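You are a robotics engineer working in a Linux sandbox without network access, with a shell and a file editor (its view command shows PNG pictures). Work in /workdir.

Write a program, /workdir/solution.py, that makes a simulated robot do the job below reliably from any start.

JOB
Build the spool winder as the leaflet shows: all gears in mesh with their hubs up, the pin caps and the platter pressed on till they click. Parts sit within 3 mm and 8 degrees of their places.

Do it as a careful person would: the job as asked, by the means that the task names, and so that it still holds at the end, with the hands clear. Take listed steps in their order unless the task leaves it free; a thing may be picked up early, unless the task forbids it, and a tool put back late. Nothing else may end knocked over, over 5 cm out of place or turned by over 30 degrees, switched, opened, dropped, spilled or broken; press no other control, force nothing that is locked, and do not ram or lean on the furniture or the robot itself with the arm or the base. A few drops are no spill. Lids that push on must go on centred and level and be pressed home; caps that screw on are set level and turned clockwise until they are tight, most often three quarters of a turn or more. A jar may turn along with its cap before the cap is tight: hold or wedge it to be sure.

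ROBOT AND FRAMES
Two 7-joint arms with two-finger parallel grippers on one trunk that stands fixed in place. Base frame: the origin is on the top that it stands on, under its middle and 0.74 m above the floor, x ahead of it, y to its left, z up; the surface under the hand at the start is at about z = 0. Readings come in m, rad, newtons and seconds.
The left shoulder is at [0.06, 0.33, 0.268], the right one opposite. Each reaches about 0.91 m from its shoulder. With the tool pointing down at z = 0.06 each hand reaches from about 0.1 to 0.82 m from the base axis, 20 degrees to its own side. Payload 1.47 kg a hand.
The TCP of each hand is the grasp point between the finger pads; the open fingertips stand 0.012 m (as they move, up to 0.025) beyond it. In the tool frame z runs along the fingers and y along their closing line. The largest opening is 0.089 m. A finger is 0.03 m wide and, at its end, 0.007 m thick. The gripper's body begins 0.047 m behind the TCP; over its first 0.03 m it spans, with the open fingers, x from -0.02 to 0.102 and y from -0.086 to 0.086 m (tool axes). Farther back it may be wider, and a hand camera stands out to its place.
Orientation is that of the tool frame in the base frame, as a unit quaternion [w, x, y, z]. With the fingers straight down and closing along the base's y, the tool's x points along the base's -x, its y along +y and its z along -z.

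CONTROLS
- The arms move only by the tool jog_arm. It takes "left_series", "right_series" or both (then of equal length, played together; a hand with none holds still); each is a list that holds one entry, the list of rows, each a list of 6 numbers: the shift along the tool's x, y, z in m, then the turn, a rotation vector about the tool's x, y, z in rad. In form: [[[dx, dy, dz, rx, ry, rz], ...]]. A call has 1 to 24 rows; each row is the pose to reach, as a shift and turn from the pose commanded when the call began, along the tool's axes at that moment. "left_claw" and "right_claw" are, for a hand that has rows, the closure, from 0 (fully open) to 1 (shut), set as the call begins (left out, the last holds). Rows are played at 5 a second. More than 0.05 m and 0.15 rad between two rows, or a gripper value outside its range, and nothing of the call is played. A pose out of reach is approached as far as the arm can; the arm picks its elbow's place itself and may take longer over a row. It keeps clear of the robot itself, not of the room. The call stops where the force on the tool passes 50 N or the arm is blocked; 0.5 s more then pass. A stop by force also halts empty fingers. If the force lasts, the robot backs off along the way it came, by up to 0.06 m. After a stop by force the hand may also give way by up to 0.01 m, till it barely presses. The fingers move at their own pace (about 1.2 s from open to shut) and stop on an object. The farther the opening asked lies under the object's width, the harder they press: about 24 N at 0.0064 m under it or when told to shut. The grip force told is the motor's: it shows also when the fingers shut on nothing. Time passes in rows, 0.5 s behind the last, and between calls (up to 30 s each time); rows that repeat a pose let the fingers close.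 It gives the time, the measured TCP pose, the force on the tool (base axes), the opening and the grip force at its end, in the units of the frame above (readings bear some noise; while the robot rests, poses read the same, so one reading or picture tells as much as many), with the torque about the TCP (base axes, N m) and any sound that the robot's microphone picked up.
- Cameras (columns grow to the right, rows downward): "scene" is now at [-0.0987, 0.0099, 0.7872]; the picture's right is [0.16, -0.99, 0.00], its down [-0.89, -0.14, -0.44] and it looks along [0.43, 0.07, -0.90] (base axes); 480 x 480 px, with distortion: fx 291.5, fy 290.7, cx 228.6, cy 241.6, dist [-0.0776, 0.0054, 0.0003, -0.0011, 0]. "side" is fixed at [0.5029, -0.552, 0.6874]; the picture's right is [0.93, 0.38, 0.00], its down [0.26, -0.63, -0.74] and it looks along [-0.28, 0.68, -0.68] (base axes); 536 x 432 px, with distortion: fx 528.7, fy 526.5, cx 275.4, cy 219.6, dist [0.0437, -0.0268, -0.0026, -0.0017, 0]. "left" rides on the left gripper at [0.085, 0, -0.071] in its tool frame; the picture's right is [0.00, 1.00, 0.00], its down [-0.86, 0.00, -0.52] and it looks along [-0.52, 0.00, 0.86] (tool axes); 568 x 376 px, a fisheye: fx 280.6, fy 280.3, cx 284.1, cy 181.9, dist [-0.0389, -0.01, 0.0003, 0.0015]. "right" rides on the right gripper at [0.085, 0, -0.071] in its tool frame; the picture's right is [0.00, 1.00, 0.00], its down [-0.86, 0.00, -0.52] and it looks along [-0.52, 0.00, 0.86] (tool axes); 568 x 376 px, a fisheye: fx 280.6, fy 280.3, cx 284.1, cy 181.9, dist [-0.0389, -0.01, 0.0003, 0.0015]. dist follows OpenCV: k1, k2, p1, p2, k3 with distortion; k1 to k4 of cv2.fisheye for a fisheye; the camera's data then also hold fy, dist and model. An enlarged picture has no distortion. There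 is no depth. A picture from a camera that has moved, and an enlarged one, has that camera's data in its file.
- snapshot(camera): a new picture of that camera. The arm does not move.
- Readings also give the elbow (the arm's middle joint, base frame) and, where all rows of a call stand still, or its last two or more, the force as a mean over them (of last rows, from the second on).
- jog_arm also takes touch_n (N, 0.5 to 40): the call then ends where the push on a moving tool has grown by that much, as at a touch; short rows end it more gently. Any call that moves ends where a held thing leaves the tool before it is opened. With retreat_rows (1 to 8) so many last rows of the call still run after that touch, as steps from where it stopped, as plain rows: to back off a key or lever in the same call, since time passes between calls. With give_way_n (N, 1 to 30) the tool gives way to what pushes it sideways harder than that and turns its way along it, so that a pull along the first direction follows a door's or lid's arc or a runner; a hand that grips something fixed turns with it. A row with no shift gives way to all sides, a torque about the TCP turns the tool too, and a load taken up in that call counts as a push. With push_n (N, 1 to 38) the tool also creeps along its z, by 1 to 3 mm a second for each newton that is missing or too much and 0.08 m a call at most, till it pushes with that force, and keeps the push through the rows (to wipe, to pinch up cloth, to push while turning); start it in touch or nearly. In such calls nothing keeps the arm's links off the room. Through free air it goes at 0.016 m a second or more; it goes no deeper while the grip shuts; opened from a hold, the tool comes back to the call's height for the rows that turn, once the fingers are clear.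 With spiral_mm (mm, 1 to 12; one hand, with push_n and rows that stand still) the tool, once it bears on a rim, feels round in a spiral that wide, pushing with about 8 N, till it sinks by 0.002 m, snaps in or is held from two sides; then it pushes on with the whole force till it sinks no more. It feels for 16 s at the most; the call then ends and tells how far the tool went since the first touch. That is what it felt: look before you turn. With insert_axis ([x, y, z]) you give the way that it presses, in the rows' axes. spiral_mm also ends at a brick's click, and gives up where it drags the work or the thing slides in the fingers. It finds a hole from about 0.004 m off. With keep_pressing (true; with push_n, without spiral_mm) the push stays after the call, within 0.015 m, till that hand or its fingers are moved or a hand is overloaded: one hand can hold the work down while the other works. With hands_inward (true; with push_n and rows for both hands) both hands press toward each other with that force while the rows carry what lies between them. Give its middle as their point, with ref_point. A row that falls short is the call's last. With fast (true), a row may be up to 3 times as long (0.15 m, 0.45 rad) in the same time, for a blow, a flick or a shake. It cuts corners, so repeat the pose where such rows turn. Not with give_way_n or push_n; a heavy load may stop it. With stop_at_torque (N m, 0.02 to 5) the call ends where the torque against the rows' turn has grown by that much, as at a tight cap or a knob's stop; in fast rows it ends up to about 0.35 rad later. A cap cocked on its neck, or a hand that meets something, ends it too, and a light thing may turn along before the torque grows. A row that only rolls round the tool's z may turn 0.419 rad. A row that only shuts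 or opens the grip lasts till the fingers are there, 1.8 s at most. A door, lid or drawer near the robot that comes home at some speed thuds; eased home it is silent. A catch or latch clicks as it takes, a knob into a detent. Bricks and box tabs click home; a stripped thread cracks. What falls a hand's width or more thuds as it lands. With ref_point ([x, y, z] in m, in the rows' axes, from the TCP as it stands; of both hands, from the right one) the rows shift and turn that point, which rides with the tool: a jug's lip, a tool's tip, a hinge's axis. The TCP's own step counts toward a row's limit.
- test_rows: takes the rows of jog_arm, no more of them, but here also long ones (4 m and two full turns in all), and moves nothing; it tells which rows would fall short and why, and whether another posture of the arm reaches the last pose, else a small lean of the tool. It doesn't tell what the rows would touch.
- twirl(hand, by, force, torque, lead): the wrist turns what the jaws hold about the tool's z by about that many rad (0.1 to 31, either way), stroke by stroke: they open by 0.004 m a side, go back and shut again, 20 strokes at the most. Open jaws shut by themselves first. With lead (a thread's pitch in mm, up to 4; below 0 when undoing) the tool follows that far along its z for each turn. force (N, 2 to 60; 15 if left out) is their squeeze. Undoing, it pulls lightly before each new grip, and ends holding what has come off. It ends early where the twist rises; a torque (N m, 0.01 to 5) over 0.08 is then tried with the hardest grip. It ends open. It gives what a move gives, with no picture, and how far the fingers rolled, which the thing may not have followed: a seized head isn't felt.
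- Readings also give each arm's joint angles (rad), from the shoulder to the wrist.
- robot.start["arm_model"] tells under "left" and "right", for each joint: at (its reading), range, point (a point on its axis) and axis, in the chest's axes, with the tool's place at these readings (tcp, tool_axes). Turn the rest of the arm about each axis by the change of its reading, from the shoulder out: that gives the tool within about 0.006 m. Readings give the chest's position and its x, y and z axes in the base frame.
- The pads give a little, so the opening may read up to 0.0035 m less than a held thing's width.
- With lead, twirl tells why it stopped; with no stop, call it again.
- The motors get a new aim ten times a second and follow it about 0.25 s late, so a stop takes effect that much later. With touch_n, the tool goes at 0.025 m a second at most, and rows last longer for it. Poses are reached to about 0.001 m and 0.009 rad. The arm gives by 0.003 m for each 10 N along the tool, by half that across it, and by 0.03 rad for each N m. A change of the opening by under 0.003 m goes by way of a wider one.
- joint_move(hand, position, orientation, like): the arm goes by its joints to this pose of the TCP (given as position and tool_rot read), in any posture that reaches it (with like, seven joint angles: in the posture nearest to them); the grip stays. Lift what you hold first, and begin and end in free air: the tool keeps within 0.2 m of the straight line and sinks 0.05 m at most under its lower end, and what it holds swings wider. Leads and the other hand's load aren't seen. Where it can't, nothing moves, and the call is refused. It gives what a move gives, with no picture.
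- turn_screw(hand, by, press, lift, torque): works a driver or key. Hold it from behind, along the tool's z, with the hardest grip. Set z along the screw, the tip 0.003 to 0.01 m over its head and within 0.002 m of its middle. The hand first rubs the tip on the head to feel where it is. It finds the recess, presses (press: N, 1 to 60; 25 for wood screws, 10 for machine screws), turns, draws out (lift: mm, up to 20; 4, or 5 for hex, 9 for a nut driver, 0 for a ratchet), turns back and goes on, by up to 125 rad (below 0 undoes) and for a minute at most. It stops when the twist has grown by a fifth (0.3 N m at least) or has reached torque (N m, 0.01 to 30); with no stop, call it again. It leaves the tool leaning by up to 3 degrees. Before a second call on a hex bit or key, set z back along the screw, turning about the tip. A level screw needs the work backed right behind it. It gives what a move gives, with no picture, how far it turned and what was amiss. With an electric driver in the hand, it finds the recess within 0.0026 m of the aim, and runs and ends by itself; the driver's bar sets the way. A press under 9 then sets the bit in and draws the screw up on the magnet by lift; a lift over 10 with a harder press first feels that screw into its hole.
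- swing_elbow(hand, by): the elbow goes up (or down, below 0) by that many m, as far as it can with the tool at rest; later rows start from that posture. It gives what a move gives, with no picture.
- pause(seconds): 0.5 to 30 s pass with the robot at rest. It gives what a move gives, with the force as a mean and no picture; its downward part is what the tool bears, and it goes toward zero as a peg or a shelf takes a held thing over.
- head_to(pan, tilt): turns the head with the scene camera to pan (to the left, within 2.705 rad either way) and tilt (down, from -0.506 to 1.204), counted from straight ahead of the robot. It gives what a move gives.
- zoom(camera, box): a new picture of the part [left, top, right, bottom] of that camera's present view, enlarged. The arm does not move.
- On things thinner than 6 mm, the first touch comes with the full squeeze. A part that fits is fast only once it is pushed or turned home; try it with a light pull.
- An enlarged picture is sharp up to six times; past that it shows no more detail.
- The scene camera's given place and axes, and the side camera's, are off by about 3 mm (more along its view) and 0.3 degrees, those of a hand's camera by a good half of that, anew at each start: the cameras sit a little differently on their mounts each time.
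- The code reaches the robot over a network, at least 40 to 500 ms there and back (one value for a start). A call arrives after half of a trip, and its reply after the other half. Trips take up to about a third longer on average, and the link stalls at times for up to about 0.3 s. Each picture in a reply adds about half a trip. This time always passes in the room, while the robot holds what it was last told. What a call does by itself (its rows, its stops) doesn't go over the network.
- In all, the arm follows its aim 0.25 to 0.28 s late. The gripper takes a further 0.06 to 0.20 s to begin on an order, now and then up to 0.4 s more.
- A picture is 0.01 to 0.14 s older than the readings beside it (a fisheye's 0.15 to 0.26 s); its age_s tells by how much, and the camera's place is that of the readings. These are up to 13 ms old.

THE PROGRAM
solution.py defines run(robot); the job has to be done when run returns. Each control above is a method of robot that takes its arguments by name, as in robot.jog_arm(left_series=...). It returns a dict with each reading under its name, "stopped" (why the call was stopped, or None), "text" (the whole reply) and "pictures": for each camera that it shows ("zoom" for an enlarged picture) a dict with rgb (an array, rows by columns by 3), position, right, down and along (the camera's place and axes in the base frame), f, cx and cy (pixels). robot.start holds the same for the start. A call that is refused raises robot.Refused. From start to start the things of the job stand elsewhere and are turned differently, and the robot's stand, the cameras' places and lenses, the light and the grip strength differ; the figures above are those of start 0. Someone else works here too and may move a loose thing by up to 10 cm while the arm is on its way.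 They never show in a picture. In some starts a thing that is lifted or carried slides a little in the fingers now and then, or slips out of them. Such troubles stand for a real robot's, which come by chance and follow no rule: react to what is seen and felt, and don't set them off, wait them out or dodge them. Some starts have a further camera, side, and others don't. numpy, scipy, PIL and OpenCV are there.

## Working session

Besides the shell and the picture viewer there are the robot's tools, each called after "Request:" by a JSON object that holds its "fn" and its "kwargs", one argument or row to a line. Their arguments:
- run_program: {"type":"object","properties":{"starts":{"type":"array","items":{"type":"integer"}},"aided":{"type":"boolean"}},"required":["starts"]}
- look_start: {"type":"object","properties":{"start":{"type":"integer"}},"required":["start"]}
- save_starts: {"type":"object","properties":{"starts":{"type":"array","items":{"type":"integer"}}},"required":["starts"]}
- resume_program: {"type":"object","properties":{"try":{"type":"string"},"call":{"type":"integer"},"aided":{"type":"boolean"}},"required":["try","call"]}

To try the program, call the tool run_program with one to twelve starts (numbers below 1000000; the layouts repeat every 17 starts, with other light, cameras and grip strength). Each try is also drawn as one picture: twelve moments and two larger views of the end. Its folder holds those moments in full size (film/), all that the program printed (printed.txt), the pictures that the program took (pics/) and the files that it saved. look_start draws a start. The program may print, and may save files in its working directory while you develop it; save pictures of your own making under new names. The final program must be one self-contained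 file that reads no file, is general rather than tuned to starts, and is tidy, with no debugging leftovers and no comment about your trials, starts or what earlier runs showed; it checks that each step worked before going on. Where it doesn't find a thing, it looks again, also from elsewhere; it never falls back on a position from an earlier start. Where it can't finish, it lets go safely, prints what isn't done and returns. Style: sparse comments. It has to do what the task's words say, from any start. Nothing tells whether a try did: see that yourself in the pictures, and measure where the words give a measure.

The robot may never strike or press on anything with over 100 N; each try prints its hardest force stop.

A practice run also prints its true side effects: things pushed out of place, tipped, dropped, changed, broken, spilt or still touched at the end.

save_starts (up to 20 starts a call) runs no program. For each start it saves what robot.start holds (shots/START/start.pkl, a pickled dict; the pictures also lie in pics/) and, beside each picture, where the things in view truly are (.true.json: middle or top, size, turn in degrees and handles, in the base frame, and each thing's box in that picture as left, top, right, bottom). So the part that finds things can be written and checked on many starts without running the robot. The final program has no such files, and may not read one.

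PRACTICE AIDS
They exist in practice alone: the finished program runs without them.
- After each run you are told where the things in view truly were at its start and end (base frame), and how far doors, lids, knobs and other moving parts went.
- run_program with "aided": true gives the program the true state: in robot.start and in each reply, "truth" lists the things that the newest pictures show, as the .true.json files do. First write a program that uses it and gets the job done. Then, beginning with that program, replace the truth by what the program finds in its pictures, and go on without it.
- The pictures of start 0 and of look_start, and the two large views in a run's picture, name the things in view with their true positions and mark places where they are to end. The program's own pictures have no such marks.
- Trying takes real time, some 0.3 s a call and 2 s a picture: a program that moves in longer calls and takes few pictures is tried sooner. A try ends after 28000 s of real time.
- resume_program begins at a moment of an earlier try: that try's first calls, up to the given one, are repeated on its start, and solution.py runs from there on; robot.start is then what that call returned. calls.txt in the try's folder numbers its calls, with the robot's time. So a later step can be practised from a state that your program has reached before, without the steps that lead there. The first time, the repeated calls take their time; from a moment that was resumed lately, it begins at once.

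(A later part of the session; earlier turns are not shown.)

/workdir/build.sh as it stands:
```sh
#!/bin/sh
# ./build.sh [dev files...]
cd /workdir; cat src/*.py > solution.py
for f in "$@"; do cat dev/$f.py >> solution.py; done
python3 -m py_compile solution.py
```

```bash
cd /workdir && cat src/65_handle.py src/70_job.py dev/log.py
```

```text
# ---------------------------------------------------------------- handling

YAWS = np.radians(np.arange(0, 360, 15))
ROOMY, SLACK = 12 * MM, 5 * MM  # how much wider than a part the fingers open to take it and to let it go
AWKWARD = 12  # the cost of a stance from which a detour is better
LEANS = np.radians([0, -1, 1, -16, 16, -32, 32])


def grips(shape, pose, leans=(0,)):
    """Tool poses that grip a part from its top; a leaning hand holds it near the pads' lower corner."""
    poses = []
    for lean, yaw, side in product(leans, YAWS + bearing(pose[2]), {shape.grip_offset, -shape.grip_offset}):
        tips = pose @ downward(Z * (shape.grip_height + 7 * MM * abs(np.sin(lean))), yaw, lean)
        poses.append(tips @ shift([8 * MM * np.sign(lean), side, -fingertip(shape.grip_width)]))
    return poses


def righting_grips(part, lean):
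    """Tool poses that grip across an overturned part, leaning over to where its top points."""
    yaws = bearing(part.pose[:3, 2]) + (YAWS if tilt_of(part.pose) > 3 else np.zeros(1))
    waist = apply(part.pose, Z * part.shape.bulk[0, 1] / 2)
    depth = 2 * MM - fingertip(part.width())
    return [downward(waist, yaw + half, side * lean) @ shift([side * 14 * MM * np.sin(lean), 0, depth])
            for yaw in yaws for half, side in ((np.pi, 1), (0, -1))]


def release_pose(arm):
    """The tool pose that leaves the load at the origin, as upright and as low as the hand can bring it."""
    tool = inverse(arm.grasp)
    axis = np.cross(Z, tool[:3, 2])
    tool = turn(axis / (norm(axis) + 1e-9) * max(np.pi - tilt_of(tool) - 0.62, 0)) @ tool
    balls = hand_balls(arm.grip)
    tips = (apply(tool, balls[:, :3])[:, 2] - balls[:, 3]).min() - 2.5 * MM
    return shift(-Z * min(arm.load.shape.lowest(tool @ arm.grasp), tips)) @ tool


def rise(arm):
    if arm.pose[2, 3] < HOVER - 0.015:
        arm.move(arm.aim @ shift(-Z * 0.02), step=5 * MM)
        arm.move(above(arm.aim), step=0.02)


def let_go(arm, width):
    arm.load = None
    arm.jog(opening=width + SLACK)


class Handler(Scene):
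    """Takes things up and puts them down."""

    def any_grip(self, part):
        """A stance to take up a part that is only to be set down again."""
        if part.is_overturned():
            choices = [righting_grips(part, lean) for lean in (0.8, 0.6, 0.3, 0, -0.3)]
        else:
            choices = [grips(part.shape, part.pose, LEANS)]
        stances = []
        for rank, (room, goals) in enumerate(product((ROOMY, SLACK), choices)):
            stance = self.easiest(goals, part.width() + room, part)
            stances.append(stance._replace(cost=stance.cost + 6 * rank))
        return cheapest(stances)

    def pick(self, part, stance):
        arm, shape, planned = stance.arm, part.shape, part.middle()

        def goal():
            return shift(part.middle() - planned) @ stance.goal

        self.approach(stance)
        self.see_part(arm, part, 12 * MM)
        clear = shape.reach if part.is_overturned() else shape.height - shape.grip_height
        arm.move(goal() @ shift(-Z * (clear + 8 * MM)), step=0.015, opening=stance.opening)
        self.see_part(arm, part, 3 * MM if part.stands() else 6 * MM)
        arm.move(goal(), step=4 * MM, touch_n=5)
        arm.jog(opening=0)
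        if abs(arm.opening - part.width()) > 4 * MM:
            arm.jog(opening=stance.opening)
            raise Trouble(f"the fingers missed the {shape.name}")
        self.loose.remove(part)
        self.link.clicked = False
        arm.load, arm.grasp, arm.grip = part, inverse(arm.pose) @ part.pose, arm.opening
        if part.stands():
            self.see_load(arm, slide=0)
        else:
            arm.move(shift(Z * 0.02) @ arm.aim, step=4 * MM)
        arm.move(above(arm.aim), step=0.02)
        return arm

    def set_down(self, arm, takers):
        """Leaves the load on a free spot of the mat where one of some arms can take it up again."""
        shape, room, tool = arm.load.shape, self.room, release_pose(arm)
        width = arm.grip or 2 * shape.reach
        grid = np.array(list(product(np.arange(room.near + 0.03, room.far - 0.04, 0.03),
                                     np.arange(room.right + 0.06, room.left - 0.06, 0.03), [0])))
        space = np.min([thing.distance(grid + Z * 5 * MM) for thing in self.things()], 0) - shape.radius
        options = []
        for point in grid[np.argsort(self.random.random(len(grid)) * 0.02 - np.minimum(space, 0.05))[:16]]:
            stance = self.stance(arm, [upright(point, yaw) @ tool for yaw in YAWS[::2]], width + SLACK)
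            if np.isfinite(stance.cost):
                part = Part(shape, stance.goal @ arm.grasp)
                goals = righting_grips(part, 0.8) if part.is_overturned() else grips(shape, shift(point))[::3]
                again = cheapest(self.stance(taker, goals, part.width() + ROOMY) for taker in takers)
                stance = stance._replace(cost=stance.cost + min(again.cost, 50))
            options.append(stance)
        stance = cheapest(options)
        self.approach(stance)
        arm.move(shift(Z * 0.015) @ stance.goal, step=0.015)
        arm.jog(shift(-Z * 0.03) @ arm.aim, step=1.5 * MM, touch_n=3)
        if not arm.stopped:
            raise Trouble("no support was felt")
        part = Part(shape, stance.goal @ arm.grasp)
        let_go(arm, width)
        rise(arm)
        return part

    def drag_base(self):
        """Slides the base by a pin to where there is more room; what lies under it passes between its side walls."""
        def space(move):
            return min(self.base.distance(part.middle() - move) - part.shape.radius for part in self.loose)

        under = [part for part in self.loose if self.base.distance(part.middle()) < 0]
        fixed = [*self.bounds, MAST[0], *map(column, SHOULDERS.values())]
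        best = (-np.inf, 0 * X)
        for way in heading(yaw_of(self.base.pose) + YAWS[::12 if under else 2]):
            for move in np.outer(np.arange(0.02, 0.2, 0.01), way):
                middle = self.base.middle() + move
                room = min(obstacle(middle) for obstacle in fixed) - BASE.radius
                ahead = [self.base.distance(part.middle() - move) - part.shape.radius
                         for part in self.loose if part not in under and part.middle()[2] < DECK]
                if min([room, middle[0] - 0.1, *ahead]) < 5 * MM:
                    break
                best = max(best, (min(space(move), 0.05) + min(room, 0.15) / 3 - norm(move) / 10, move), key=lambda b: b[0])
        goals = [goal for pin in PINS for goal in grips(BASE, self.base.pose @ shift(pin))]
        stance = self.easiest(goals, BASE.grip_width + ROOMY, self.base)
        arm, planned, move = stance.arm, self.base.pose, shift(best[1])
        if not np.isfinite(best[0] + stance.cost) or self.stance(arm, [move @ stance.goal], 0.02, self.base).cost > 50:
            raise Trouble("the base cannot be moved")
        self.approach(stance)
        self.see_base(arm, 10 * MM)
        arm.move(self.base.pose @ inverse(planned) @ stance.goal, step=5 * MM, opening=stance.opening, touch_n=5)
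        arm.jog(opening=0)
        arm.jog(move @ arm.aim, step=5 * MM, touch_n=15)
        self.base_known = False
        let_go(arm, BASE.grip_width)
        rise(arm)


# ---------------------------------------------------------------- the job

Step = namedtuple("Step", "shape seats entry")  # entry: the height at which the part meets what guides it
STEPS = [Step(SUN, [Z * DECK], 72 * MM), Step(BUSH, PINS + Z * DECK, PIN_TOP), Step(PLANET, PINS + Z * DECK, PIN_TOP),
         Step(CAP, PINS + Z * 75 * MM, PIN_TOP), Step(RING, [Z * DECK], 87 * MM), Step(PLATTER, [Z * 82 * MM], 88 * MM)]
HOME = 3 * MM  # how near to its seat a part counts as on


def lower(arm, goal):
    """Feels down to a pose, over the bump of a bevel; returns how far short of it the tool stays."""
    for _ in range(3):
        before = arm.pose[2, 3]
        arm.jog(shift(-Z * 3 * MM) @ goal, step=2 * MM, touch_n=6)
        if arm.pose[2, 3] < goal[2, 3] + 1.5 * MM or arm.pose[2, 3] > before - MM:
            break
    return arm.pose[2, 3] - goal[2, 3]


def feel_height(arm, rim):
    """A load that has come to stand on a rim tells how far along the camera's line of sight it is."""
    load = arm.pose @ arm.grasp
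    if abs(rim - load[2, 3]) < 3.5 * MM:
        arm.grasp = inverse(arm.pose) @ onto(rim, arm.load.shape, load, origin(arm.camera.pose))


def push_home(arm):
    for force in (8, 12, 18):
        if not arm.link.clicked:
            arm.jog(rest=6, push_n=force)
    return arm.link.clicked


def insert(arm, place):
    """Lowers the load onto its seat, twisting a gear whose teeth meet others; tells whether it got there."""
    shape, goal = arm.load.shape, place @ inverse(arm.grasp)
    short = lower(arm, goal)
    for twist in np.array([0.25, -0.25, 0.5]) * shape.pitch if shape in (PLANET, RING) else ():
        if HOME < short < 13 * MM:
            turned = turn_about(origin(place), Z * twist) @ goal
            arm.move(shift(Z * (short + 4 * MM)) @ goal, step=2 * MM)
            arm.move(shift(Z * (short + 4 * MM)) @ turned)
            short = lower(arm, turned)
    if shape is CAP:
        return arm.link.clicked or short < HOME and push_home(arm)
    return short < HOME or shape is PLATTER and arm.link.clicked


def press(arm, part):
    """Presses the middle of a part's top with the fingertips."""
    opening = part.shape.radius / 5
    top = downward(apply(part.pose, Z * (part.shape.height + fingertip(opening))), yaw_of(arm.aim))
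    arm.move(shift(Z * 0.012) @ top, step=8 * MM)
    arm.jog(opening=opening)
    lower(arm, top)
    push_home(arm)
    arm.move(shift(Z * 0.02) @ top, step=4 * MM)


class Builder(Handler):
    def build(self):
        setbacks = 0
        while (step := self.next_step()) and setbacks < 10:
            try:
                self.advance(step)
                setbacks, self.whim, self.snags = 0, 0, []
            except Trouble as trouble:
                print(f"{step.shape.name}: {trouble}")
                if type(trouble) is Refusal and self.latest:
                    self.snags.append(self.latest)
                self.whim, setbacks = setbacks, setbacks + 1
                self.back_off(keep=setbacks % 2)
                if type(trouble) is Blocked and setbacks % 2 == 0 and not self.holder():
                    with suppress(Trouble):
                        self.drag_base()

    def advance(self, step):
        """Fits one more part, after finding what it needs and standing up what has fallen."""
        if not self.room:
            self.see_room()
        for _ in range(6):
            if {BASE, step.shape} & set(self.missing()):
                self.survey()
            if not self.base_known:
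                raise Trouble("the base was not found")
            fallen = next((part for part in self.loose if not part.stands()), None)
            if self.holder() or not fallen:
                return self.mount(self.holder() or self.fetch(step), step)
            place = nearest(self.places(step), fallen.pose)
            miss = inverse(place) @ fallen.pose
            if fallen.shape is step.shape and norm(origin(miss)) < 6 * MM and norm(rotvec_of(miss)) < 0.14:
                stance = self.easiest(grips(step.shape, place), fallen.width() + SLACK, fallen)
                self.approach(stance)
                self.see_part(stance.arm, fallen, 6 * MM)
                self.loose.remove(fallen)
                return self.finish(stance.arm, fallen, inverse(self.base.pose) @ place)
            self.fall = self.set_down(self.pick(fallen, self.any_grip(fallen)), self.arms).pose
        raise Trouble("a fallen part would not stand up")

    def back_off(self, keep):
        """Lifts the hands clear. A part that left the pads unfelt may be caught behind them: it is let out on the mat."""
        for arm in self.arms:
            with suppress(Trouble):
                if arm.load and not arm.grip and (arm.stopped or arm.pose[2, 3] < 0.13 or not arm.load.shape.is_small):
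                    self.fall = arm.pose
                    let_go(arm, arm.load.shape.grip_width)
                rise(arm)
                if arm.load and not (keep and arm.grip and tilt_of(arm.grasp) > 3):
                    self.fall = self.set_down(arm, self.arms).pose

    def holder(self):
        return next((arm for arm in self.arms if arm.load), None)

    def free_seats(self, step):
        taken = [origin(part.pose) for part in self.fitted if part.shape is step.shape]
        return [seat for seat in step.seats if all(norm(seat - point) > 0.02 for point in taken)]

    def next_step(self):
        return next((step for step in STEPS if self.free_seats(step)), None)

    def seat_yaws(self, shape):
        """The turns, in the base's frame, at which a part meshes, or has its windows over the caps."""
        def phase(kind):
            return np.angle(sum(np.exp(12j * yaw_of(part.pose)) for part in self.fitted if part.shape is kind)) / 12

        first = {PLANET: -phase(SUN), RING: phase(PLANET) / 3}.get(shape, 0) + shape.pitch / 2
        return first + np.arange(0, 6.28, shape.pitch) if shape.pitch else YAWS

    def places(self, step):
        return [self.base.pose @ upright(seat, yaw) for seat in self.free_seats(step) for yaw in self.seat_yaws(step.shape)]

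    def fetch(self, step):
        """Gets a part into a hand that can mount it, by way of a better spot if need be; returns that arm."""
        shape = step.shape
        goals = [grip for seat in self.free_seats(step) for grip in grips(shape, self.base.pose @ shift(seat))]
        mounting = {arm: self.stance(arm, goals, shape.grip_width + SLACK).cost for arm in self.arms}
        mounter = min(mounting, key=mounting.get)
        cost, part, stance = self.best_pick(shape, mounting)
        if cost > mounting[mounter] + AWKWARD:
            detour = self.any_grip(part)
            if detour.cost + mounting[mounter] + AWKWARD / 2 < cost:
                self.loose.append(self.set_down(self.pick(part, detour), [mounter]))
                cost, part, stance = self.best_pick(shape, mounting)
        return self.pick(part, stance._replace(cost=cost))

    def best_pick(self, shape, surcharges):
        options = []
        for part, (arm, surcharge) in product(self.loose, surcharges.items()):
            if part.shape is shape:
                stance = self.stance(arm, grips(shape, part.pose), shape.grip_width + ROOMY, part)
                options.append((stance.cost + surcharge, part, stance))
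        if not options:
            raise Trouble(f"no {shape.name} was found")
        return min(options, key=lambda option: option[0])

    def mount(self, arm, step):
        stance = self.stance(arm, [place @ inverse(arm.grasp) for place in self.places(step)], arm.grip + SLACK)
        self.approach(stance)
        place = self.line_up(arm, step, stance.goal @ arm.grasp, 10 * MM)
        for _ in range(3):
            place = self.line_up(arm, step, place, 3 * MM)
            if insert(arm, place):
                let_go(arm, arm.grip)
                return self.finish(arm, Part(step.shape, place), inverse(self.base.pose) @ place)
            feel_height(arm, step.entry)
            arm.move(shift(Z * (step.entry + 6 * MM - (arm.pose @ arm.grasp)[2, 3])) @ arm.aim, step=4 * MM)
        raise Trouble(f"the {step.shape.name} did not go on")

    def line_up(self, arm, step, place, span):
        """Holds the load just over its place as the pictures now show both; returns that place."""
        self.see_load(arm)
        self.see_base(arm, span)
        place = nearest(self.places(step), place)
        if step.shape is PLATTER:
            place[:2, 3] = apply(self.base.pose, origin(self.fitted[-1].pose) / 2)[:2]
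        arm.move(shift(Z * (step.entry + 6 * MM - place[2, 3])) @ place @ inverse(arm.grasp), step=8 * MM, rest=1)
        return place

    def finish(self, arm, part, seat):
        """Counts a part as fitted if it has clicked where it must, and else if it shows on its seat."""
        shape, snaps = part.shape, part.shape in (CAP, PLATTER)
        if snaps and not self.link.clicked:
            press(arm, part)
        rise(arm)
        if snaps and not self.link.clicked:
            self.loose.append(part)
            self.pick(part, self.any_grip(part))
            raise Trouble(f"the {shape.name} did not click")
        self.fitted.append(Part(shape, seat))
        view = self.see_base(arm, 4 * MM)
        pose, quality = locate(view, shape, self.base.pose @ seat, shape.radius / 20, shape.pitch / 4, HOME)
        if not snaps and (quality < 0.5 * SURE[shape] or abs(pose[2, 3] - seat[2, 3]) > HOME):
            self.fall = self.base.pose @ self.fitted.pop().pose
            raise Trouble(f"the {shape.name} is not home")
        if shape is RING:
            self.fitted[-1].pose = inverse(self.base.pose) @ locate(view, shape, self.base.pose @ seat, 2 * MM)[0]


def run(robot):
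    builder = Builder(Link(robot))
    try:
        builder.build()
    except Exception as error:
        print(f"stopped by {error!r}")
    builder.back_off(keep=False)
    with suppress(Trouble):
        builder.stand_back()
    for step in STEPS:
        if left := len(builder.free_seats(step)):
            print(f"not done: {left} x {step.shape.name}")

# ======== dev logging
import pickle, re, time, traceback
np.set_printoptions(precision=2, suppress=True, linewidth=200)
LOGF = None; VIEWS = []; NOW = [0]; CALLS = [0]
def note(*a):
    global LOGF
    if LOGF is None: LOGF = open("log.txt", "w")
    print("%4d %5.0f" % (CALLS[0], NOW[0]), *a, file=LOGF, flush=True)
def ps(p): return "(%.1f %.1f %.1f y%.1f t%.1f)" % (*(origin(p) * 1e3), np.degrees(yaw_of(p)), np.degrees(tilt_of(p)))
class Spy:
    def __init__(s, robot): s._r = robot; s.start = robot.start; s.Refused = robot.Refused; s.truth = robot.start.get("truth"); SPY.append(s)
    def __getattr__(s, name):
        def call(**kw):
            CALLS[0] += 1
            try: r = getattr(s._r, name)(**kw)
            except s._r.Refused as e: note(name, "REFUSED", e, np.array(kw.get("like", 0))); raise
            if "truth" in r: s.truth = r["truth"]
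            NOW[0] = r.get("time_s", NOW[0])
            side = kw.get("hand") or ("left" if "left_series" in kw else "right")
            if side + "_position" in r:
                rows = kw.get(side + "_series", [[[]]])[0]
                extra = {k: v for k, v in r.items() if "joints allow" not in k and not k.startswith(("left_", "right_", "chest", "head")) and k not in ("text", "truth", "pictures", "stopped", "time_s")}
                extra.update({k: v for k, v in r.items() if k.startswith(side) and "joints allow" not in k and "mean" not in k and k.split("_", 1)[-1] not in ("position", "tool_rot", "contact_force", "ft_torque", "gripper_width", "finger_force", "joint angles", "elbow")})
                note("  ", name[:5], side[0], len(rows), np.array(rows[-1][:3]) * 1e3, {k: round(v, 2) for k, v in kw.items() if isinstance(v, (int, float))} or "", "->", np.array(r[side + "_position"]) * 1e3, "F", r[side + "_contact_force"], "w", r[side + "_gripper_width"], r[side + "_finger_force"], "q", np.array(r[side + "_joint angles"]).round(1), "TOUCH" if "changed by as much" in (r["stopped"] or "") else r["stopped"] or "", {k: v for k, v in extra.items() if not k.startswith("stopped")} or "")
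                s.last = r
            return r
        return call
_refine = refine
def refine(view, shape, pose, spread):
    out, q = _refine(view, shape, pose, spread)
    if not hasattr(view, "marks"): return out, q
    view.marks.append((shape.name, out, q, view.outline(shape, out)[1].astype(np.float32), view.pose.copy()))
    if view.call and len(view.marks) < 12 and not QUIET[0]: note("   fit", shape.name, ps(out), "q%.2f" % q)
    return out, q
QUIET = [False]
def dump():
    pickle.dump([dict(call=v.call, png=v.png, pose=v.pose, f=v.focal, cx=v.centre[0], cy=v.centre[1], marks=v.marks, screens=v.screens, truth=v.truth) for v in VIEWS], open("views.pkl", "wb"))
SPY = []
_run = globals().get("run")
def run(robot):
    if robot.start.get("time_s", 1) > 0:
        st = dict(robot.pause(seconds=.5)); st["pictures"] = {}; T = {}
        for c in ("scene", "left", "right"):
            r = robot.snapshot(camera=c); st["pictures"].update(r["pictures"]); T.update({(t["name"], *np.round(t["centre"], 2)): t for t in r.get("truth", [])})
        st["truth"] = list(T.values()); robot.start.clear(); robot.start.update(st); CALLS[0] = 4
    try: (globals().get("main") or _run)(Spy(robot))
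    except Exception: traceback.print_exc(); note(traceback.format_exc())
    finally: dump(); print("calls", CALLS[0], "time", NOW[0], "cpu %.0f" % time.process_time(), "MB", __import__("resource").getrusage(0).ru_maxrss // 1024)

NAMES = {"winder base": BASE, "sun gear": SUN, "bronze bush": BUSH, "planet gear": PLANET, "pin cap": CAP, "ring gear": RING, "spool platter": PLATTER}
_print = print
def print(*a, **k):
    if "file" not in k: note("!!", *a); a = ("[%d]" % CALLS[0], *a)
    _print(*a, **k)
def true(robot, shape, point):
    T = [t for t in robot.truth or [] if NAMES.get(t["name"]) is shape]
    if not T: return ""
    t = min(T, key=lambda t: norm(point - t["centre"])); return "TRUE %s y%s t%s z%s" % (np.array(t["centre"]) * 1e3, t["yaw"], t["tilt"], t["foot_top_z"][0])
def hook(cls, name, before=None, after=None):
    f = getattr(cls, name) if cls else globals()[name]
    def g(*a, **k):
        if before: before(*a)
        r = f(*a, **k)
        if after: after(r, *a)
        return r
    setattr(cls, name, g) if cls else globals().__setitem__(name, g)
class Kept: pass
def keep(v, *a):
    k = Kept(); k.marks = v.marks = []; k.call = v.call = CALLS[0]; k.pose, k.focal, k.centre = v.pose, v.focal, v.centre
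    k.screens = [(s.name, s.radius, p) for s, p in v.screens]; k.png = cv2.imencode(".jpg", v.rgb[..., ::-1], [1, 93])[1]; k.truth = SPY[0].truth; VIEWS.append(k)
def quiet(x): QUIET[0] = x
hook(Camera, "look", None, keep)
hook(Builder, "approach", lambda s, st: note("== approach", st.arm.side, "load" if st.arm.load else "", "%.1f" % st.cost, st.goal is not None and ps(st.goal), st.joints))
hook(Builder, "fetch", lambda s, step: note("=====", step.shape.name))
hook(Builder, "see_room", None, lambda r, s: note("== room", np.array([s.room.near, s.room.far, s.room.right, s.room.left, s.room.wall]) * 1e3))
hook(Builder, "survey", lambda s: (quiet(True), note("== survey for", [m.name for m in s.missing()])), lambda r, s: (quiet(False), note("== found", [(p.shape.name[:5], *(origin(p.pose) * 1e3).round().astype(int).tolist()) for p in s.loose], s.base and ps(s.base.pose), "missing", [m.name for m in s.missing()])))
hook(Builder, "see_load", None, lambda r, s, arm: note("   grasp ", ps(arm.grasp), apply(arm.pose @ arm.grasp, arm.load.shape.middle) * 1e3, true(SPY[0], arm.load.shape, origin(arm.pose))))
hook(None, "lower", None, lambda r, arm, goal: note("   short %.1f" % (r * 1e3), (origin(arm.pose) - origin(goal))[:2] * 1e3))
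_fallen = locate_fallen
def locate_fallen(view, shape, middle):
    pose, q = _fallen(view, shape, middle)
    view.marks.append((shape.name, pose, q, view.outline(shape, pose)[1].astype(np.float32), view.pose.copy()))
    note("   fallen", shape.name, apply(pose, shape.middle) * 1e3, "t%.0f q%.2f" % (np.degrees(tilt_of(pose)), q), has_paint(view, shape, pose), true(SPY[0], shape, middle))
    return pose, q
_build = Builder.build
def build(s):
    try: _build(s)
    except Exception: traceback.print_exc(); raise
Builder.build = build
```

```bash
cd /workdir && ./build.sh log && cp -r src src_025
```

```text
(no output)
```

Request:
{"fn": "run_program", "kwargs": {
  "starts": [73,77,81,82,57,70,72,56,64,60,85,86],
  "aided": true
}}

```text
start 73: the program ran to its end; ended at 1232 s after 1084 calls; force stops 0; side effects: none; picture: runs/025_start73/film.png
truly, at the start (base frame, m): winder base middle [0.394, 0.329, 0.041], turned -82.0 degrees; sun gear middle [0.387, 0.135, 0.01], turned 166.0 degrees; bronze bush middle [0.356, 0.074, 0.01], turned 100.0 degrees; planet gear middle [0.268, 0.318, 0.01], turned 76.0 degrees; bronze bush middle [0.233, 0.148, 0.01], turned 69.0 degrees; planet gear middle [0.181, 0.171, 0.01], turned -77.0 degrees; bronze bush middle [0.32, 0.107, 0.01], turned 53.0 degrees; planet gear middle [0.452, 0.039, 0.01], turned 40.0 degrees; ring gear middle [0.084, 0.493, 0.017], turned 129.0 degrees; pin cap middle [0.168, 0.263, 0.006], turned -96.0 degrees; pin cap middle [0.083, 0.176, 0.006], turned 58.0 degrees; pin cap middle [0.285, 0.151, 0.006], turned -71.0 degrees; spool platter middle [0.36, 0.529, 0.024], turned 164.0 degrees; spool winder leaflet middle [0.592, 0.311, 0.133], turned -90.0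 degrees; radio module middle [0.353, -0.132, 0.019], turned -96.0 degrees; relay middle [0.353, -0.189, 0.012], turned -83.0 degrees
truly, at the end (base frame, m): winder base middle [0.394, 0.329, 0.041], turned -82.0 degrees; sun gear middle [0.399, 0.33, 0.064], turned -126.0 degrees; bronze bush middle [0.429, 0.334, 0.064], turned 159.0 degrees; planet gear middle [0.388, 0.302, 0.064], turned 5.0 degrees; bronze bush middle [0.388, 0.302, 0.064], turned -40.0 degrees; planet gear middle [0.381, 0.353, 0.064], turned 157.0 degrees; bronze bush middle [0.381, 0.354, 0.064], turned 174.0 degrees; planet gear middle [0.43, 0.334, 0.064], turned -175.0 degrees; ring gear middle [0.084, 0.493, 0.017], turned 129.0 degrees; pin cap middle [0.361, 0.08, 0.009], turned -12.0 degrees; pin cap middle [0.388, 0.302, 0.08], turned -46.0 degrees; pin cap middle [0.429, 0.334, 0.08], turned -63.0 degrees; spool platter middle [0.36, 0.529, 0.024], turned 164.0 degrees
[69] bush: the bush slipped out of the fingers
[103] bush: the bush slipped out of the fingers
[222] planet gear: the left arm declines the way
[286] pin cap: the pin cap slipped out of the fingers
[346] pin cap: the pin cap slipped out of the fingers
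[378] pin cap: the pin cap is no longer where it was
[477] pin cap: the pin cap is no longer where it was
[571] pin cap: the pin cap is no longer where it was
[669] pin cap: the pin cap is no longer where it was
[763] pin cap: the pin cap is no longer where it was
[852] pin cap: the pin cap is no longer where it was
[959] pin cap: the pin cap is no longer where it was
[980] pin cap: the pin cap is no longer where it was
[1080] pin cap: the pin cap is no longer where it was
[1084] not done: 1 x pin cap
[1084] not done: 1 x ring gear
[1084] not done: 1 x platter
[1084] calls 1084 time 1232.3 cpu 349 MB 266

start 77: the program ran to its end; ended at 602 s after 378 calls; force stops 0; side effects: none; picture: runs/025_start77/film.png
truly, at the start (base frame, m): winder base middle [0.351, 0.144, 0.041], turned -100.0 degrees; sun gear middle [0.329, 0.286, 0.01], turned 77.0 degrees; bronze bush middle [0.504, 0.136, 0.01], turned 106.0 degrees; planet gear middle [0.347, -0.103, 0.01], turned -34.0 degrees; bronze bush middle [0.311, 0.006, 0.01], turned 67.0 degrees; planet gear middle [0.143, 0.201, 0.01], turned 45.0 degrees; bronze bush middle [0.428, -0.105, 0.01], turned 71.0 degrees; planet gear middle [0.27, -0.135, 0.01], turned 18.0 degrees; ring gear middle [0.21, 0.382, 0.017], turned -68.0 degrees; pin cap middle [0.232, 0.043, 0.006], turned 99.0 degrees; pin cap middle [0.255, -0.043, 0.006], turned -173.0 degrees; pin cap middle [0.169, 0.116, 0.006], turned 84.0 degrees; spool platter middle [0.384, 0.41, 0.024], turned 149.0 degrees; spool winder leaflet middle [0.646, 0.161, 0.133], turned -91.0 degrees; radio module middle [0.403, -0.282, 0.019], turned -96.0 degrees; relay middle [0.403, -0.339, 0.012], turned -83.0 degrees
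truly, at the end (base frame, m): winder base middle [0.352, 0.144, 0.041], turned -100.0 degrees; sun gear middle [0.357, 0.143, 0.064], turned 35.0 degrees; bronze bush middle [0.386, 0.138, 0.064], turned 24.0 degrees; planet gear middle [0.338, 0.121, 0.064], turned 52.0 degrees; bronze bush middle [0.338, 0.121, 0.064], turned 0.0 degrees; planet gear middle [0.347, 0.172, 0.064], turned 172.0 degrees; bronze bush middle [0.346, 0.172, 0.064], turned 149.0 degrees; planet gear middle [0.386, 0.139, 0.064], turned 111.0 degrees; ring gear middle [0.357, 0.143, 0.071], turned -64.0 degrees; pin cap middle [0.386, 0.139, 0.08], turned 16.0 degrees; pin cap middle [0.337, 0.12, 0.08], turned -84.0 degrees; pin cap middle [0.346, 0.172, 0.08], turned 135.0 degrees; spool platter middle [0.357, 0.143, 0.106], turned 81.0 degrees
[185] pin cap: the pin cap does not sit in the fingers as it did
[187] pin cap: the pin cap does not sit in the fingers as it did
[221] pin cap: the pin cap is no longer where it was
[234] pin cap: the pin cap slipped out of the fingers
[378] calls 378 time 602.1 cpu 118 MB 301

start 81: the program ran to its end; ended at 637 s after 430 calls; force stops 0; side effects: none; picture: runs/025_start81/film.png
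truly, at the start (base frame, m): winder base middle [0.286, 0.236, 0.041], turned 46.0 degrees; sun gear middle [0.423, 0.312, 0.01], turned -93.0 degrees; bronze bush middle [0.402, 0.06, 0.01], turned -41.0 degrees; planet gear middle [0.265, -0.03, 0.01], turned -169.0 degrees; bronze bush middle [0.319, 0.109, 0.01], turned 1.0 degrees; planet gear middle [0.033, 0.13, 0.01], turned 143.0 degrees; bronze bush middle [0.512, 0.019, 0.01], turned 3.0 degrees; planet gear middle [0.37, 0.373, 0.01], turned -99.0 degrees; ring gear middle [0.176, 0.449, 0.017], turned 122.0 degrees; pin cap middle [0.363, 0.083, 0.006], turned 126.0 degrees; pin cap middle [0.474, 0.446, 0.006], turned -87.0 degrees; pin cap middle [0.478, 0.187, 0.006], turned -72.0 degrees; spool platter middle [0.374, 0.516, 0.024], turned 9.0 degrees; radio module middle [0.403, -0.182, 0.019], turned -96.0 degrees; relay middle [0.403, -0.239, 0.012], turned -83.0 degrees; spool winder leaflet middle [0.632, 0.296, 0.133], turned -90.0 degrees
truly, at the end (base frame, m): winder base middle [0.286, 0.237, 0.041], turned 46.0 degrees; sun gear middle [0.282, 0.24, 0.064], turned 94.0 degrees; bronze bush middle [0.311, 0.249, 0.064], turned 8.0 degrees; planet gear middle [0.275, 0.211, 0.064], turned -47.0 degrees; bronze bush middle [0.261, 0.261, 0.064], turned 1.0 degrees; planet gear middle [0.261, 0.261, 0.064], turned 103.0 degrees; bronze bush middle [0.275, 0.211, 0.064], turned -10.0 degrees; planet gear middle [0.311, 0.249, 0.064], turned -108.0 degrees; ring gear middle [0.283, 0.241, 0.071], turned 50.0 degrees; pin cap middle [0.275, 0.211, 0.08], turned -118.0 degrees; pin cap middle [0.261, 0.261, 0.08], turned 156.0 degrees; pin cap middle [0.311, 0.248, 0.08], turned -15.0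 degrees; spool platter middle [0.283, 0.241, 0.106], turned -134.0 degrees
[235] pin cap: the pin cap slipped out of the fingers
[257] pin cap: the pin cap slipped out of the fingers
[313] pin cap: the pin cap is no longer where it was
[430] calls 430 time 636.9 cpu 125 MB 338

start 82: the program ran to its end; ended at 440 s after 323 calls; force stops 0; side effects: none; picture: runs/025_start82/film.png
truly, at the start (base frame, m): winder base middle [0.388, 0.145, 0.041], turned 33.0 degrees; sun gear middle [0.098, 0.008, 0.01], turned 115.0 degrees; bronze bush middle [0.253, -0.098, 0.01], turned -126.0 degrees; planet gear middle [0.251, 0.089, 0.01], turned -56.0 degrees; bronze bush middle [0.302, -0.002, 0.01], turned -158.0 degrees; planet gear middle [0.158, 0.081, 0.01], turned 140.0 degrees; bronze bush middle [0.216, -0.094, 0.01], turned -22.0 degrees; planet gear middle [0.193, -0.016, 0.01], turned -136.0 degrees; ring gear middle [0.188, 0.223, 0.017], turned 50.0 degrees; pin cap middle [0.392, -0.077, 0.006], turned -10.0 degrees; pin cap middle [0.444, -0.034, 0.006], turned 7.0 degrees; pin cap middle [0.29, -0.099, 0.006], turned -1.0 degrees; spool platter middle [0.388, 0.423, 0.024], turned 44.0 degrees; spool winder leaflet middle [0.652, 0.173, 0.133], turned -90.0 degrees; radio module middle [0.403, -0.282, 0.019], turned -96.0 degrees; relay middle [0.403, -0.339, 0.012], turned -83.0 degrees
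truly, at the end (base frame, m): winder base middle [0.388, 0.145, 0.041], turned 33.0 degrees; sun gear middle [0.386, 0.149, 0.064], turned -161.0 degrees; bronze bush middle [0.369, 0.174, 0.064], turned 177.0 degrees; planet gear middle [0.416, 0.151, 0.064], turned -118.0 degrees; bronze bush middle [0.416, 0.151, 0.064], turned -140.0 degrees; planet gear middle [0.37, 0.174, 0.064], turned -115.0 degrees; bronze bush middle [0.372, 0.122, 0.064], turned 41.0 degrees; planet gear middle [0.373, 0.122, 0.064], turned 33.0 degrees; ring gear middle [0.386, 0.148, 0.071], turned 49.0 degrees; pin cap middle [0.416, 0.151, 0.08], turned 37.0 degrees; pin cap middle [0.372, 0.122, 0.08], turned -5.0 degrees; pin cap middle [0.369, 0.174, 0.08], turned -28.0 degrees; spool platter middle [0.386, 0.148, 0.106], turned -27.0 degrees
[323] calls 323 time 439.7 cpu 85 MB 278

start 57: the program ran to its end; ended at 491 s after 301 calls; force stops 0; side effects: none; picture: runs/025_start57/film.png
truly, at the start (base frame, m): winder base middle [0.392, 0.183, 0.041], turned -90.0 degrees; sun gear middle [0.589, -0.16, 0.01], turned -133.0 degrees; bronze bush middle [0.498, 0.046, 0.01], turned -11.0 degrees; planet gear middle [0.453, -0.038, 0.01], turned 43.0 degrees; bronze bush middle [0.06, 0.072, 0.01], turned 10.0 degrees; planet gear middle [0.347, -0.005, 0.01], turned 173.0 degrees; bronze bush middle [0.241, -0.061, 0.01], turned 16.0 degrees; planet gear middle [0.235, 0.206, 0.01], turned -100.0 degrees; ring gear middle [0.236, 0.397, 0.017], turned 116.0 degrees; pin cap middle [0.398, -0.071, 0.006], turned -39.0 degrees; pin cap middle [0.228, 0.058, 0.006], turned 2.0 degrees; pin cap middle [0.306, -0.078, 0.006], turned -138.0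 degrees; spool platter middle [0.414, 0.374, 0.024], turned -81.0 degrees; spool winder leaflet middle [0.64, 0.176, 0.133], turned -87.0 degrees; radio module middle [0.403, -0.282, 0.019], turned -96.0 degrees; relay middle [0.403, -0.339, 0.012], turned -83.0 degrees
truly, at the end (base frame, m): winder base middle [0.393, 0.183, 0.041], turned -90.0 degrees; sun gear middle [0.398, 0.184, 0.064], turned -77.0 degrees; bronze bush middle [0.383, 0.157, 0.064], turned -55.0 degrees; planet gear middle [0.383, 0.157, 0.064], turned -27.0 degrees; bronze bush middle [0.383, 0.21, 0.064], turned -15.0 degrees; planet gear middle [0.428, 0.183, 0.064], turned -119.0 degrees; bronze bush middle [0.428, 0.184, 0.064], turned 70.0 degrees; planet gear middle [0.383, 0.21, 0.064], turned -86.0 degrees; ring gear middle [0.399, 0.183, 0.071], turned 36.0 degrees; pin cap middle [0.383, 0.157, 0.08], turned -68.0 degrees; pin cap middle [0.383, 0.209, 0.08], turned 46.0 degrees; pin cap middle [0.428, 0.183, 0.08], turned -77.0 degrees; spool platter middle [0.399, 0.183, 0.106], turned -90.0 degrees
[301] calls 301 time 491.3 cpu 82 MB 242

start 70: the program ran to its end; ended at 549 s after 377 calls; force stops 0; side effects: none; picture: runs/025_start70/film.png
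truly, at the start (base frame, m): winder base middle [0.289, 0.177, 0.041], turned -178.0 degrees; sun gear middle [0.252, -0.09, 0.01], turned -147.0 degrees; bronze bush middle [0.216, -0.041, 0.01], turned -75.0 degrees; planet gear middle [0.405, -0.178, 0.01], turned -16.0 degrees; bronze bush middle [0.372, 0.037, 0.01], turned -81.0 degrees; planet gear middle [0.162, 0.177, 0.01], turned 7.0 degrees; bronze bush middle [0.588, -0.086, 0.01], turned -6.0 degrees; planet gear middle [0.431, 0.008, 0.01], turned 7.0 degrees; ring gear middle [0.219, 0.37, 0.017], turned 126.0 degrees; pin cap middle [0.419, 0.073, 0.006], turned 53.0 degrees; pin cap middle [0.357, -0.083, 0.006], turned 104.0 degrees; pin cap middle [0.224, 0.063, 0.006], turned -67.0 degrees; spool platter middle [0.38, 0.367, 0.024], turned -169.0 degrees; radio module middle [0.403, -0.282, 0.019], turned -96.0 degrees; relay middle [0.403, -0.339, 0.012], turned -83.0 degrees; spool winder leaflet middle [0.636, 0.156, 0.133], turned -88.0 degrees
truly, at the end (base frame, m): winder base middle [0.297, 0.178, 0.041], turned -179.0 degrees; sun gear middle [0.297, 0.172, 0.064], turned -64.0 degrees; bronze bush middle [0.297, 0.142, 0.064], turned -14.0 degrees; planet gear middle [0.323, 0.188, 0.064], turned -70.0 degrees; bronze bush middle [0.323, 0.188, 0.064], turned -153.0 degrees; planet gear middle [0.271, 0.187, 0.064], turned -69.0 degrees; bronze bush middle [0.271, 0.187, 0.064], turned -62.0 degrees; planet gear middle [0.298, 0.143, 0.064], turned -38.0 degrees; ring gear middle [0.297, 0.172, 0.071], turned 173.0 degrees; pin cap middle [0.323, 0.188, 0.08], turned 112.0 degrees; pin cap middle [0.297, 0.143, 0.08], turned 72.0 degrees; pin cap middle [0.271, 0.187, 0.08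], turned -5.0 degrees; spool platter middle [0.297, 0.172, 0.106], turned -178.0 degrees
[74] bush: the bush did not go on
[231] pin cap: the pin cap slipped out of the fingers
[377] calls 377 time 548.8 cpu 110 MB 206

start 72: the program ran to its end; ended at 495 s after 309 calls; force stops 0; side effects: none; picture: runs/025_start72/film.png
truly, at the start (base frame, m): winder base middle [0.328, 0.158, 0.041], turned -81.0 degrees; sun gear middle [0.481, 0.237, 0.01], turned 153.0 degrees; bronze bush middle [0.175, 0.183, 0.01], turned -143.0 degrees; planet gear middle [0.206, -0.046, 0.01], turned 133.0 degrees; bronze bush middle [0.464, 0.015, 0.01], turned 126.0 degrees; planet gear middle [0.452, -0.175, 0.01], turned 75.0 degrees; bronze bush middle [0.484, 0.117, 0.01], turned -127.0 degrees; planet gear middle [0.328, 0.029, 0.01], turned -59.0 degrees; ring gear middle [0.195, 0.425, 0.017], turned -16.0 degrees; pin cap middle [0.233, 0.262, 0.006], turned 8.0 degrees; pin cap middle [0.481, 0.062, 0.006], turned 52.0 degrees; pin cap middle [0.445, 0.141, 0.006], turned 18.0 degrees; spool platter middle [0.423, 0.375, 0.024], turned 66.0 degrees; spool winder leaflet middle [0.642, 0.161, 0.133], turned -90.0 degrees; radio module middle [0.403, -0.282, 0.019], turned -96.0 degrees
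truly, at the end (base frame, m): winder base middle [0.329, 0.158, 0.041], turned -81.0 degrees; sun gear middle [0.334, 0.159, 0.064], turned -160.0 degrees; bronze bush middle [0.363, 0.163, 0.064], turned 40.0 degrees; planet gear middle [0.315, 0.182, 0.064], turned 135.0 degrees; bronze bush middle [0.323, 0.131, 0.064], turned 135.0 degrees; planet gear middle [0.324, 0.131, 0.064], turned -163.0 degrees; bronze bush middle [0.315, 0.182, 0.064], turned -131.0 degrees; planet gear middle [0.363, 0.164, 0.064], turned 14.0 degrees; ring gear middle [0.335, 0.159, 0.071], turned -133.0 degrees; pin cap middle [0.315, 0.182, 0.08], turned 29.0 degrees; pin cap middle [0.323, 0.131, 0.08], turned 15.0 degrees; pin cap middle [0.363, 0.164, 0.08], turned 27.0 degrees; spool platter middle [0.335, 0.159, 0.106], turned -81.0 degrees
[309] calls 309 time 494.7 cpu 85 MB 357

start 56: the program ran to its end; ended at 648 s after 442 calls; force stops 0; side effects: none; picture: runs/025_start56/film.png
truly, at the start (base frame, m): winder base middle [0.394, 0.329, 0.041], turned -82.0 degrees; sun gear middle [0.386, 0.135, 0.01], turned 166.0 degrees; bronze bush middle [0.356, 0.074, 0.01], turned 100.0 degrees; planet gear middle [0.268, 0.318, 0.01], turned 76.0 degrees; bronze bush middle [0.233, 0.148, 0.01], turned 69.0 degrees; planet gear middle [0.181, 0.171, 0.01], turned -77.0 degrees; bronze bush middle [0.32, 0.107, 0.01], turned 53.0 degrees; planet gear middle [0.452, 0.039, 0.01], turned 40.0 degrees; ring gear middle [0.084, 0.493, 0.017], turned 129.0 degrees; pin cap middle [0.168, 0.263, 0.006], turned -96.0 degrees; pin cap middle [0.083, 0.176, 0.006], turned 58.0 degrees; pin cap middle [0.285, 0.151, 0.006], turned -71.0 degrees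; spool platter middle [0.36, 0.529, 0.024], turned 164.0 degrees; spool winder leaflet middle [0.592, 0.311, 0.133], turned -90.0 degrees; radio module middle [0.353, -0.132, 0.019], turned -96.0 degrees; relay middle [0.353, -0.189, 0.012], turned -83.0 degrees
truly, at the end (base frame, m): winder base middle [0.394, 0.333, 0.041], turned -79.0 degrees; sun gear middle [0.4, 0.335, 0.064], turned 26.0 degrees; bronze bush middle [0.428, 0.34, 0.064], turned 124.0 degrees; planet gear middle [0.38, 0.356, 0.064], turned -106.0 degrees; bronze bush middle [0.38, 0.357, 0.064], turned 179.0 degrees; planet gear middle [0.429, 0.34, 0.064], turned -53.0 degrees; bronze bush middle [0.39, 0.306, 0.064], turned -32.0 degrees; planet gear middle [0.39, 0.306, 0.064], turned 45.0 degrees; ring gear middle [0.4, 0.332, 0.071], turned 66.0 degrees; pin cap middle [0.38, 0.357, 0.08], turned -39.0 degrees; pin cap middle [0.429, 0.34, 0.08], turned 173.0 degrees; pin cap middle [0.389, 0.306, 0.08], turned -89.0 degrees; spool platter middle [0.4, 0.332, 0.106], turned 102.0 degrees
[41] sun gear: the sun gear is no longer where it was
[54] sun gear: the sun gear slipped out of the fingers
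[68] sun gear: the sun gear is no longer where it was
[442] calls 442 time 648.3 cpu 133 MB 318

start 64: the program ran to its end; ended at 649 s after 406 calls; force stops 0; side effects: none; picture: runs/025_start64/film.png
truly, at the start (base frame, m): winder base middle [0.286, 0.236, 0.041], turned 46.0 degrees; sun gear middle [0.423, 0.312, 0.01], turned -92.0 degrees; bronze bush middle [0.402, 0.06, 0.01], turned -41.0 degrees; planet gear middle [0.265, -0.03, 0.01], turned -169.0 degrees; bronze bush middle [0.319, 0.109, 0.01], turned 1.0 degrees; planet gear middle [0.033, 0.13, 0.01], turned 143.0 degrees; bronze bush middle [0.512, 0.019, 0.01], turned 3.0 degrees; planet gear middle [0.37, 0.373, 0.01], turned -99.0 degrees; ring gear middle [0.176, 0.449, 0.017], turned 122.0 degrees; pin cap middle [0.363, 0.083, 0.006], turned 126.0 degrees; pin cap middle [0.474, 0.446, 0.006], turned -87.0 degrees; pin cap middle [0.478, 0.188, 0.006], turned -72.0 degrees; spool platter middle [0.373, 0.516, 0.024], turned 9.0 degrees; radio module middle [0.403, -0.182, 0.019], turned -96.0 degrees; spool winder leaflet middle [0.632, 0.296, 0.133], turned -90.0 degrees; relay middle [0.403, -0.239, 0.012], turned -83.0 degrees
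truly, at the end (base frame, m): winder base middle [0.286, 0.237, 0.041], turned 46.0 degrees; sun gear middle [0.283, 0.24, 0.064], turned 63.0 degrees; bronze bush middle [0.312, 0.249, 0.064], turned -3.0 degrees; planet gear middle [0.275, 0.211, 0.064], turned -45.0 degrees; bronze bush middle [0.261, 0.261, 0.064], turned -2.0 degrees; planet gear middle [0.26, 0.261, 0.064], turned 74.0 degrees; bronze bush middle [0.275, 0.211, 0.064], turned -8.0 degrees; planet gear middle [0.312, 0.249, 0.064], turned -106.0 degrees; ring gear middle [0.282, 0.241, 0.071], turned 61.0 degrees; pin cap middle [0.275, 0.211, 0.08], turned -93.0 degrees; pin cap middle [0.261, 0.261, 0.08], turned -26.0 degrees; pin cap middle [0.311, 0.249, 0.08], turned 19.0 degrees; spool platter middle [0.282, 0.241, 0.106], turned 166.0 degrees
[38] sun gear: the sun gear is no longer where it was
[53] sun gear: the sun gear slipped out of the fingers
[109] bush: the bush slipped out of the fingers
[122] bush: the fingers missed the bush
[148] bush: the bush is no longer where it was
[406] calls 406 time 648.6 cpu 128 MB 285

start 60: the program ran to its end; ended at 590 s after 374 calls; force stops 0; side effects: none; picture: runs/025_start60/film.png
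truly, at the start (base frame, m): winder base middle [0.351, 0.144, 0.041], turned -100.0 degrees; sun gear middle [0.329, 0.286, 0.01], turned 77.0 degrees; bronze bush middle [0.504, 0.136, 0.01], turned 106.0 degrees; planet gear middle [0.347, -0.103, 0.01], turned -34.0 degrees; bronze bush middle [0.311, 0.006, 0.01], turned 67.0 degrees; planet gear middle [0.143, 0.201, 0.01], turned 45.0 degrees; bronze bush middle [0.428, -0.105, 0.01], turned 71.0 degrees; planet gear middle [0.27, -0.135, 0.01], turned 18.0 degrees; ring gear middle [0.21, 0.382, 0.017], turned -68.0 degrees; pin cap middle [0.232, 0.043, 0.006], turned 99.0 degrees; pin cap middle [0.255, -0.043, 0.006], turned -173.0 degrees; pin cap middle [0.169, 0.116, 0.006], turned 84.0 degrees; spool platter middle [0.384, 0.41, 0.024], turned 149.0 degrees; radio module middle [0.403, -0.282, 0.019], turned -96.0 degrees; spool winder leaflet middle [0.646, 0.161, 0.133], turned -91.0 degrees; relay middle [0.403, -0.339, 0.012], turned -83.0 degrees
truly, at the end (base frame, m): winder base middle [0.352, 0.144, 0.041], turned -100.0 degrees; sun gear middle [0.357, 0.143, 0.064], turned 34.0 degrees; bronze bush middle [0.346, 0.172, 0.064], turned 111.0 degrees; planet gear middle [0.338, 0.121, 0.064], turned 112.0 degrees; bronze bush middle [0.387, 0.138, 0.064], turned 27.0 degrees; planet gear middle [0.347, 0.172, 0.064], turned 171.0 degrees; bronze bush middle [0.338, 0.121, 0.064], turned 90.0 degrees; planet gear middle [0.387, 0.139, 0.064], turned 80.0 degrees; ring gear middle [0.358, 0.143, 0.071], turned -74.0 degrees; pin cap middle [0.386, 0.139, 0.08], turned 1.0 degrees; pin cap middle [0.337, 0.12, 0.08], turned 117.0 degrees; pin cap middle [0.346, 0.172, 0.08], turned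 26.0 degrees; spool platter middle [0.358, 0.143, 0.106], turned 81.0 degrees
[229] pin cap: the pin cap does not sit in the fingers as it did
[231] pin cap: the pin cap does not sit in the fingers as it did
[263] pin cap: the pin cap is no longer where it was
[289] pin cap: the pin cap does not sit in the fingers as it did
[374] calls 374 time 590.3 cpu 114 MB 257

start 85: the program ran to its end; ended at 586 s after 357 calls; force stops 0; side effects: none; picture: runs/025_start85/film.png
truly, at the start (base frame, m): winder base middle [0.309, 0.028, 0.041], turned 131.0 degrees; sun gear middle [0.227, -0.131, 0.01], turned 107.0 degrees; bronze bush middle [0.146, -0.238, 0.01], turned -35.0 degrees; planet gear middle [0.451, 0.047, 0.01], turned -19.0 degrees; bronze bush middle [0.118, 0.001, 0.01], turned -107.0 degrees; planet gear middle [0.233, -0.227, 0.01], turned 93.0 degrees; bronze bush middle [0.227, 0.208, 0.01], turned 23.0 degrees; planet gear middle [0.365, -0.154, 0.01], turned -165.0 degrees; ring gear middle [0.132, 0.212, 0.017], turned 8.0 degrees; pin cap middle [0.129, -0.043, 0.006], turned -74.0 degrees; pin cap middle [0.181, -0.032, 0.006], turned 52.0 degrees; pin cap middle [0.412, 0.158, 0.006], turned 168.0 degrees; spool platter middle [0.365, 0.301, 0.024], turned -1.0 degrees; spool winder leaflet middle [0.592, 0.111, 0.133], turned -90.0 degrees
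truly, at the end (base frame, m): winder base middle [0.31, 0.028, 0.041], turned 131.0 degrees; sun gear middle [0.306, 0.025, 0.064], turned 113.0 degrees; bronze bush middle [0.283, 0.005, 0.064], turned -140.0 degrees; planet gear middle [0.334, 0.016, 0.064], turned -107.0 degrees; bronze bush middle [0.3, 0.054, 0.064], turned -8.0 degrees; planet gear middle [0.283, 0.006, 0.064], turned -135.0 degrees; bronze bush middle [0.334, 0.015, 0.064], turned 4.0 degrees; planet gear middle [0.301, 0.054, 0.064], turned -78.0 degrees; ring gear middle [0.306, 0.025, 0.071], turned -24.0 degrees; pin cap middle [0.3, 0.054, 0.08], turned -92.0 degrees; pin cap middle [0.334, 0.015, 0.08], turned -43.0 degrees; pin cap middle [0.283, 0.005, 0.08], turned 150.0 degrees; spool platter middle [0.306, 0.025, 0.106], turned 131.0 degrees
[303] platter: the platter is no longer where it was
[314] platter: the left arm met something
[321] platter: the left arm met something
[328] platter: the left arm met something
[357] calls 357 time 586.3 cpu 92 MB 202

start 86: the program ran to its end; ended at 713 s after 732 calls; force stops 0; side effects: sw cap on the floor; picture: runs/025_start86/film.png
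truly, at the start (base frame, m): winder base middle [0.377, 0.386, 0.041], turned 5.0 degrees; sun gear middle [0.414, 0.105, 0.01], turned 70.0 degrees; bronze bush middle [0.392, 0.181, 0.01], turned 150.0 degrees; planet gear middle [0.112, 0.121, 0.01], turned -112.0 degrees; bronze bush middle [0.21, 0.323, 0.01], turned 104.0 degrees; planet gear middle [0.494, 0.34, 0.01], turned 22.0 degrees; bronze bush middle [0.211, 0.354, 0.01], turned 127.0 degrees; planet gear middle [0.456, 0.233, 0.01], turned 5.0 degrees; ring gear middle [0.165, 0.486, 0.017], turned -38.0 degrees; pin cap middle [0.173, 0.213, 0.006], turned -63.0 degrees; pin cap middle [0.31, 0.147, 0.006], turned -5.0 degrees; pin cap middle [0.279, 0.096, 0.006], turned 142.0 degrees; spool platter middle [0.368, 0.588, 0.024], turned -61.0 degrees; radio module middle [0.403, -0.082, 0.019], turned -96.0 degrees; relay middle [0.403, -0.139, 0.012], turned -83.0 degrees; blade fuse middle [0.403, -0.199, 0.014], turned -90.0 degrees
truly, at the end (base frame, m): winder base middle [0.346, 0.311, 0.041], turned -11.0 degrees; sun gear middle [0.347, 0.316, 0.064], turned 62.0 degrees; bronze bush middle [0.353, 0.345, 0.064], turned 109.0 degrees; planet gear middle [0.319, 0.307, 0.064], turned -131.0 degrees; bronze bush middle [0.319, 0.307, 0.064], turned 79.0 degrees; planet gear middle [0.369, 0.295, 0.064], turned 107.0 degrees; bronze bush middle [0.369, 0.295, 0.064], turned 2.0 degrees; planet gear middle [0.353, 0.345, 0.064], turned 19.0 degrees; ring gear middle [0.165, 0.486, 0.017], turned -38.0 degrees; pin cap middle [0.173, 0.213, 0.006], turned -63.0 degrees; pin cap middle [-0.237, -0.561, -0.731], turned -5.0 degrees; pin cap middle [0.353, 0.345, 0.08], turned -158.0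 degrees; spool platter middle [0.368, 0.588, 0.024], turned -61.0 degrees
[271] pin cap: the pin cap slipped out of the fingers
[272] pin cap: no hand can get at the place
[309] pin cap: the pin cap is no longer where it was
[395] pin cap: the pin cap is no longer where it was
[478] pin cap: the pin cap is no longer where it was
[562] pin cap: the pin cap is no longer where it was
[636] pin cap: no hand can get at the place
[636] pin cap: no hand can get at the place
[651] pin cap: the pin cap is no longer where it was
[729] pin cap: the pin cap is no longer where it was
[732] not done: 2 x pin cap
[732] not done: 1 x ring gear
[732] not done: 1 x platter
[732] calls 732 time 713.2 cpu 229 MB 290
```

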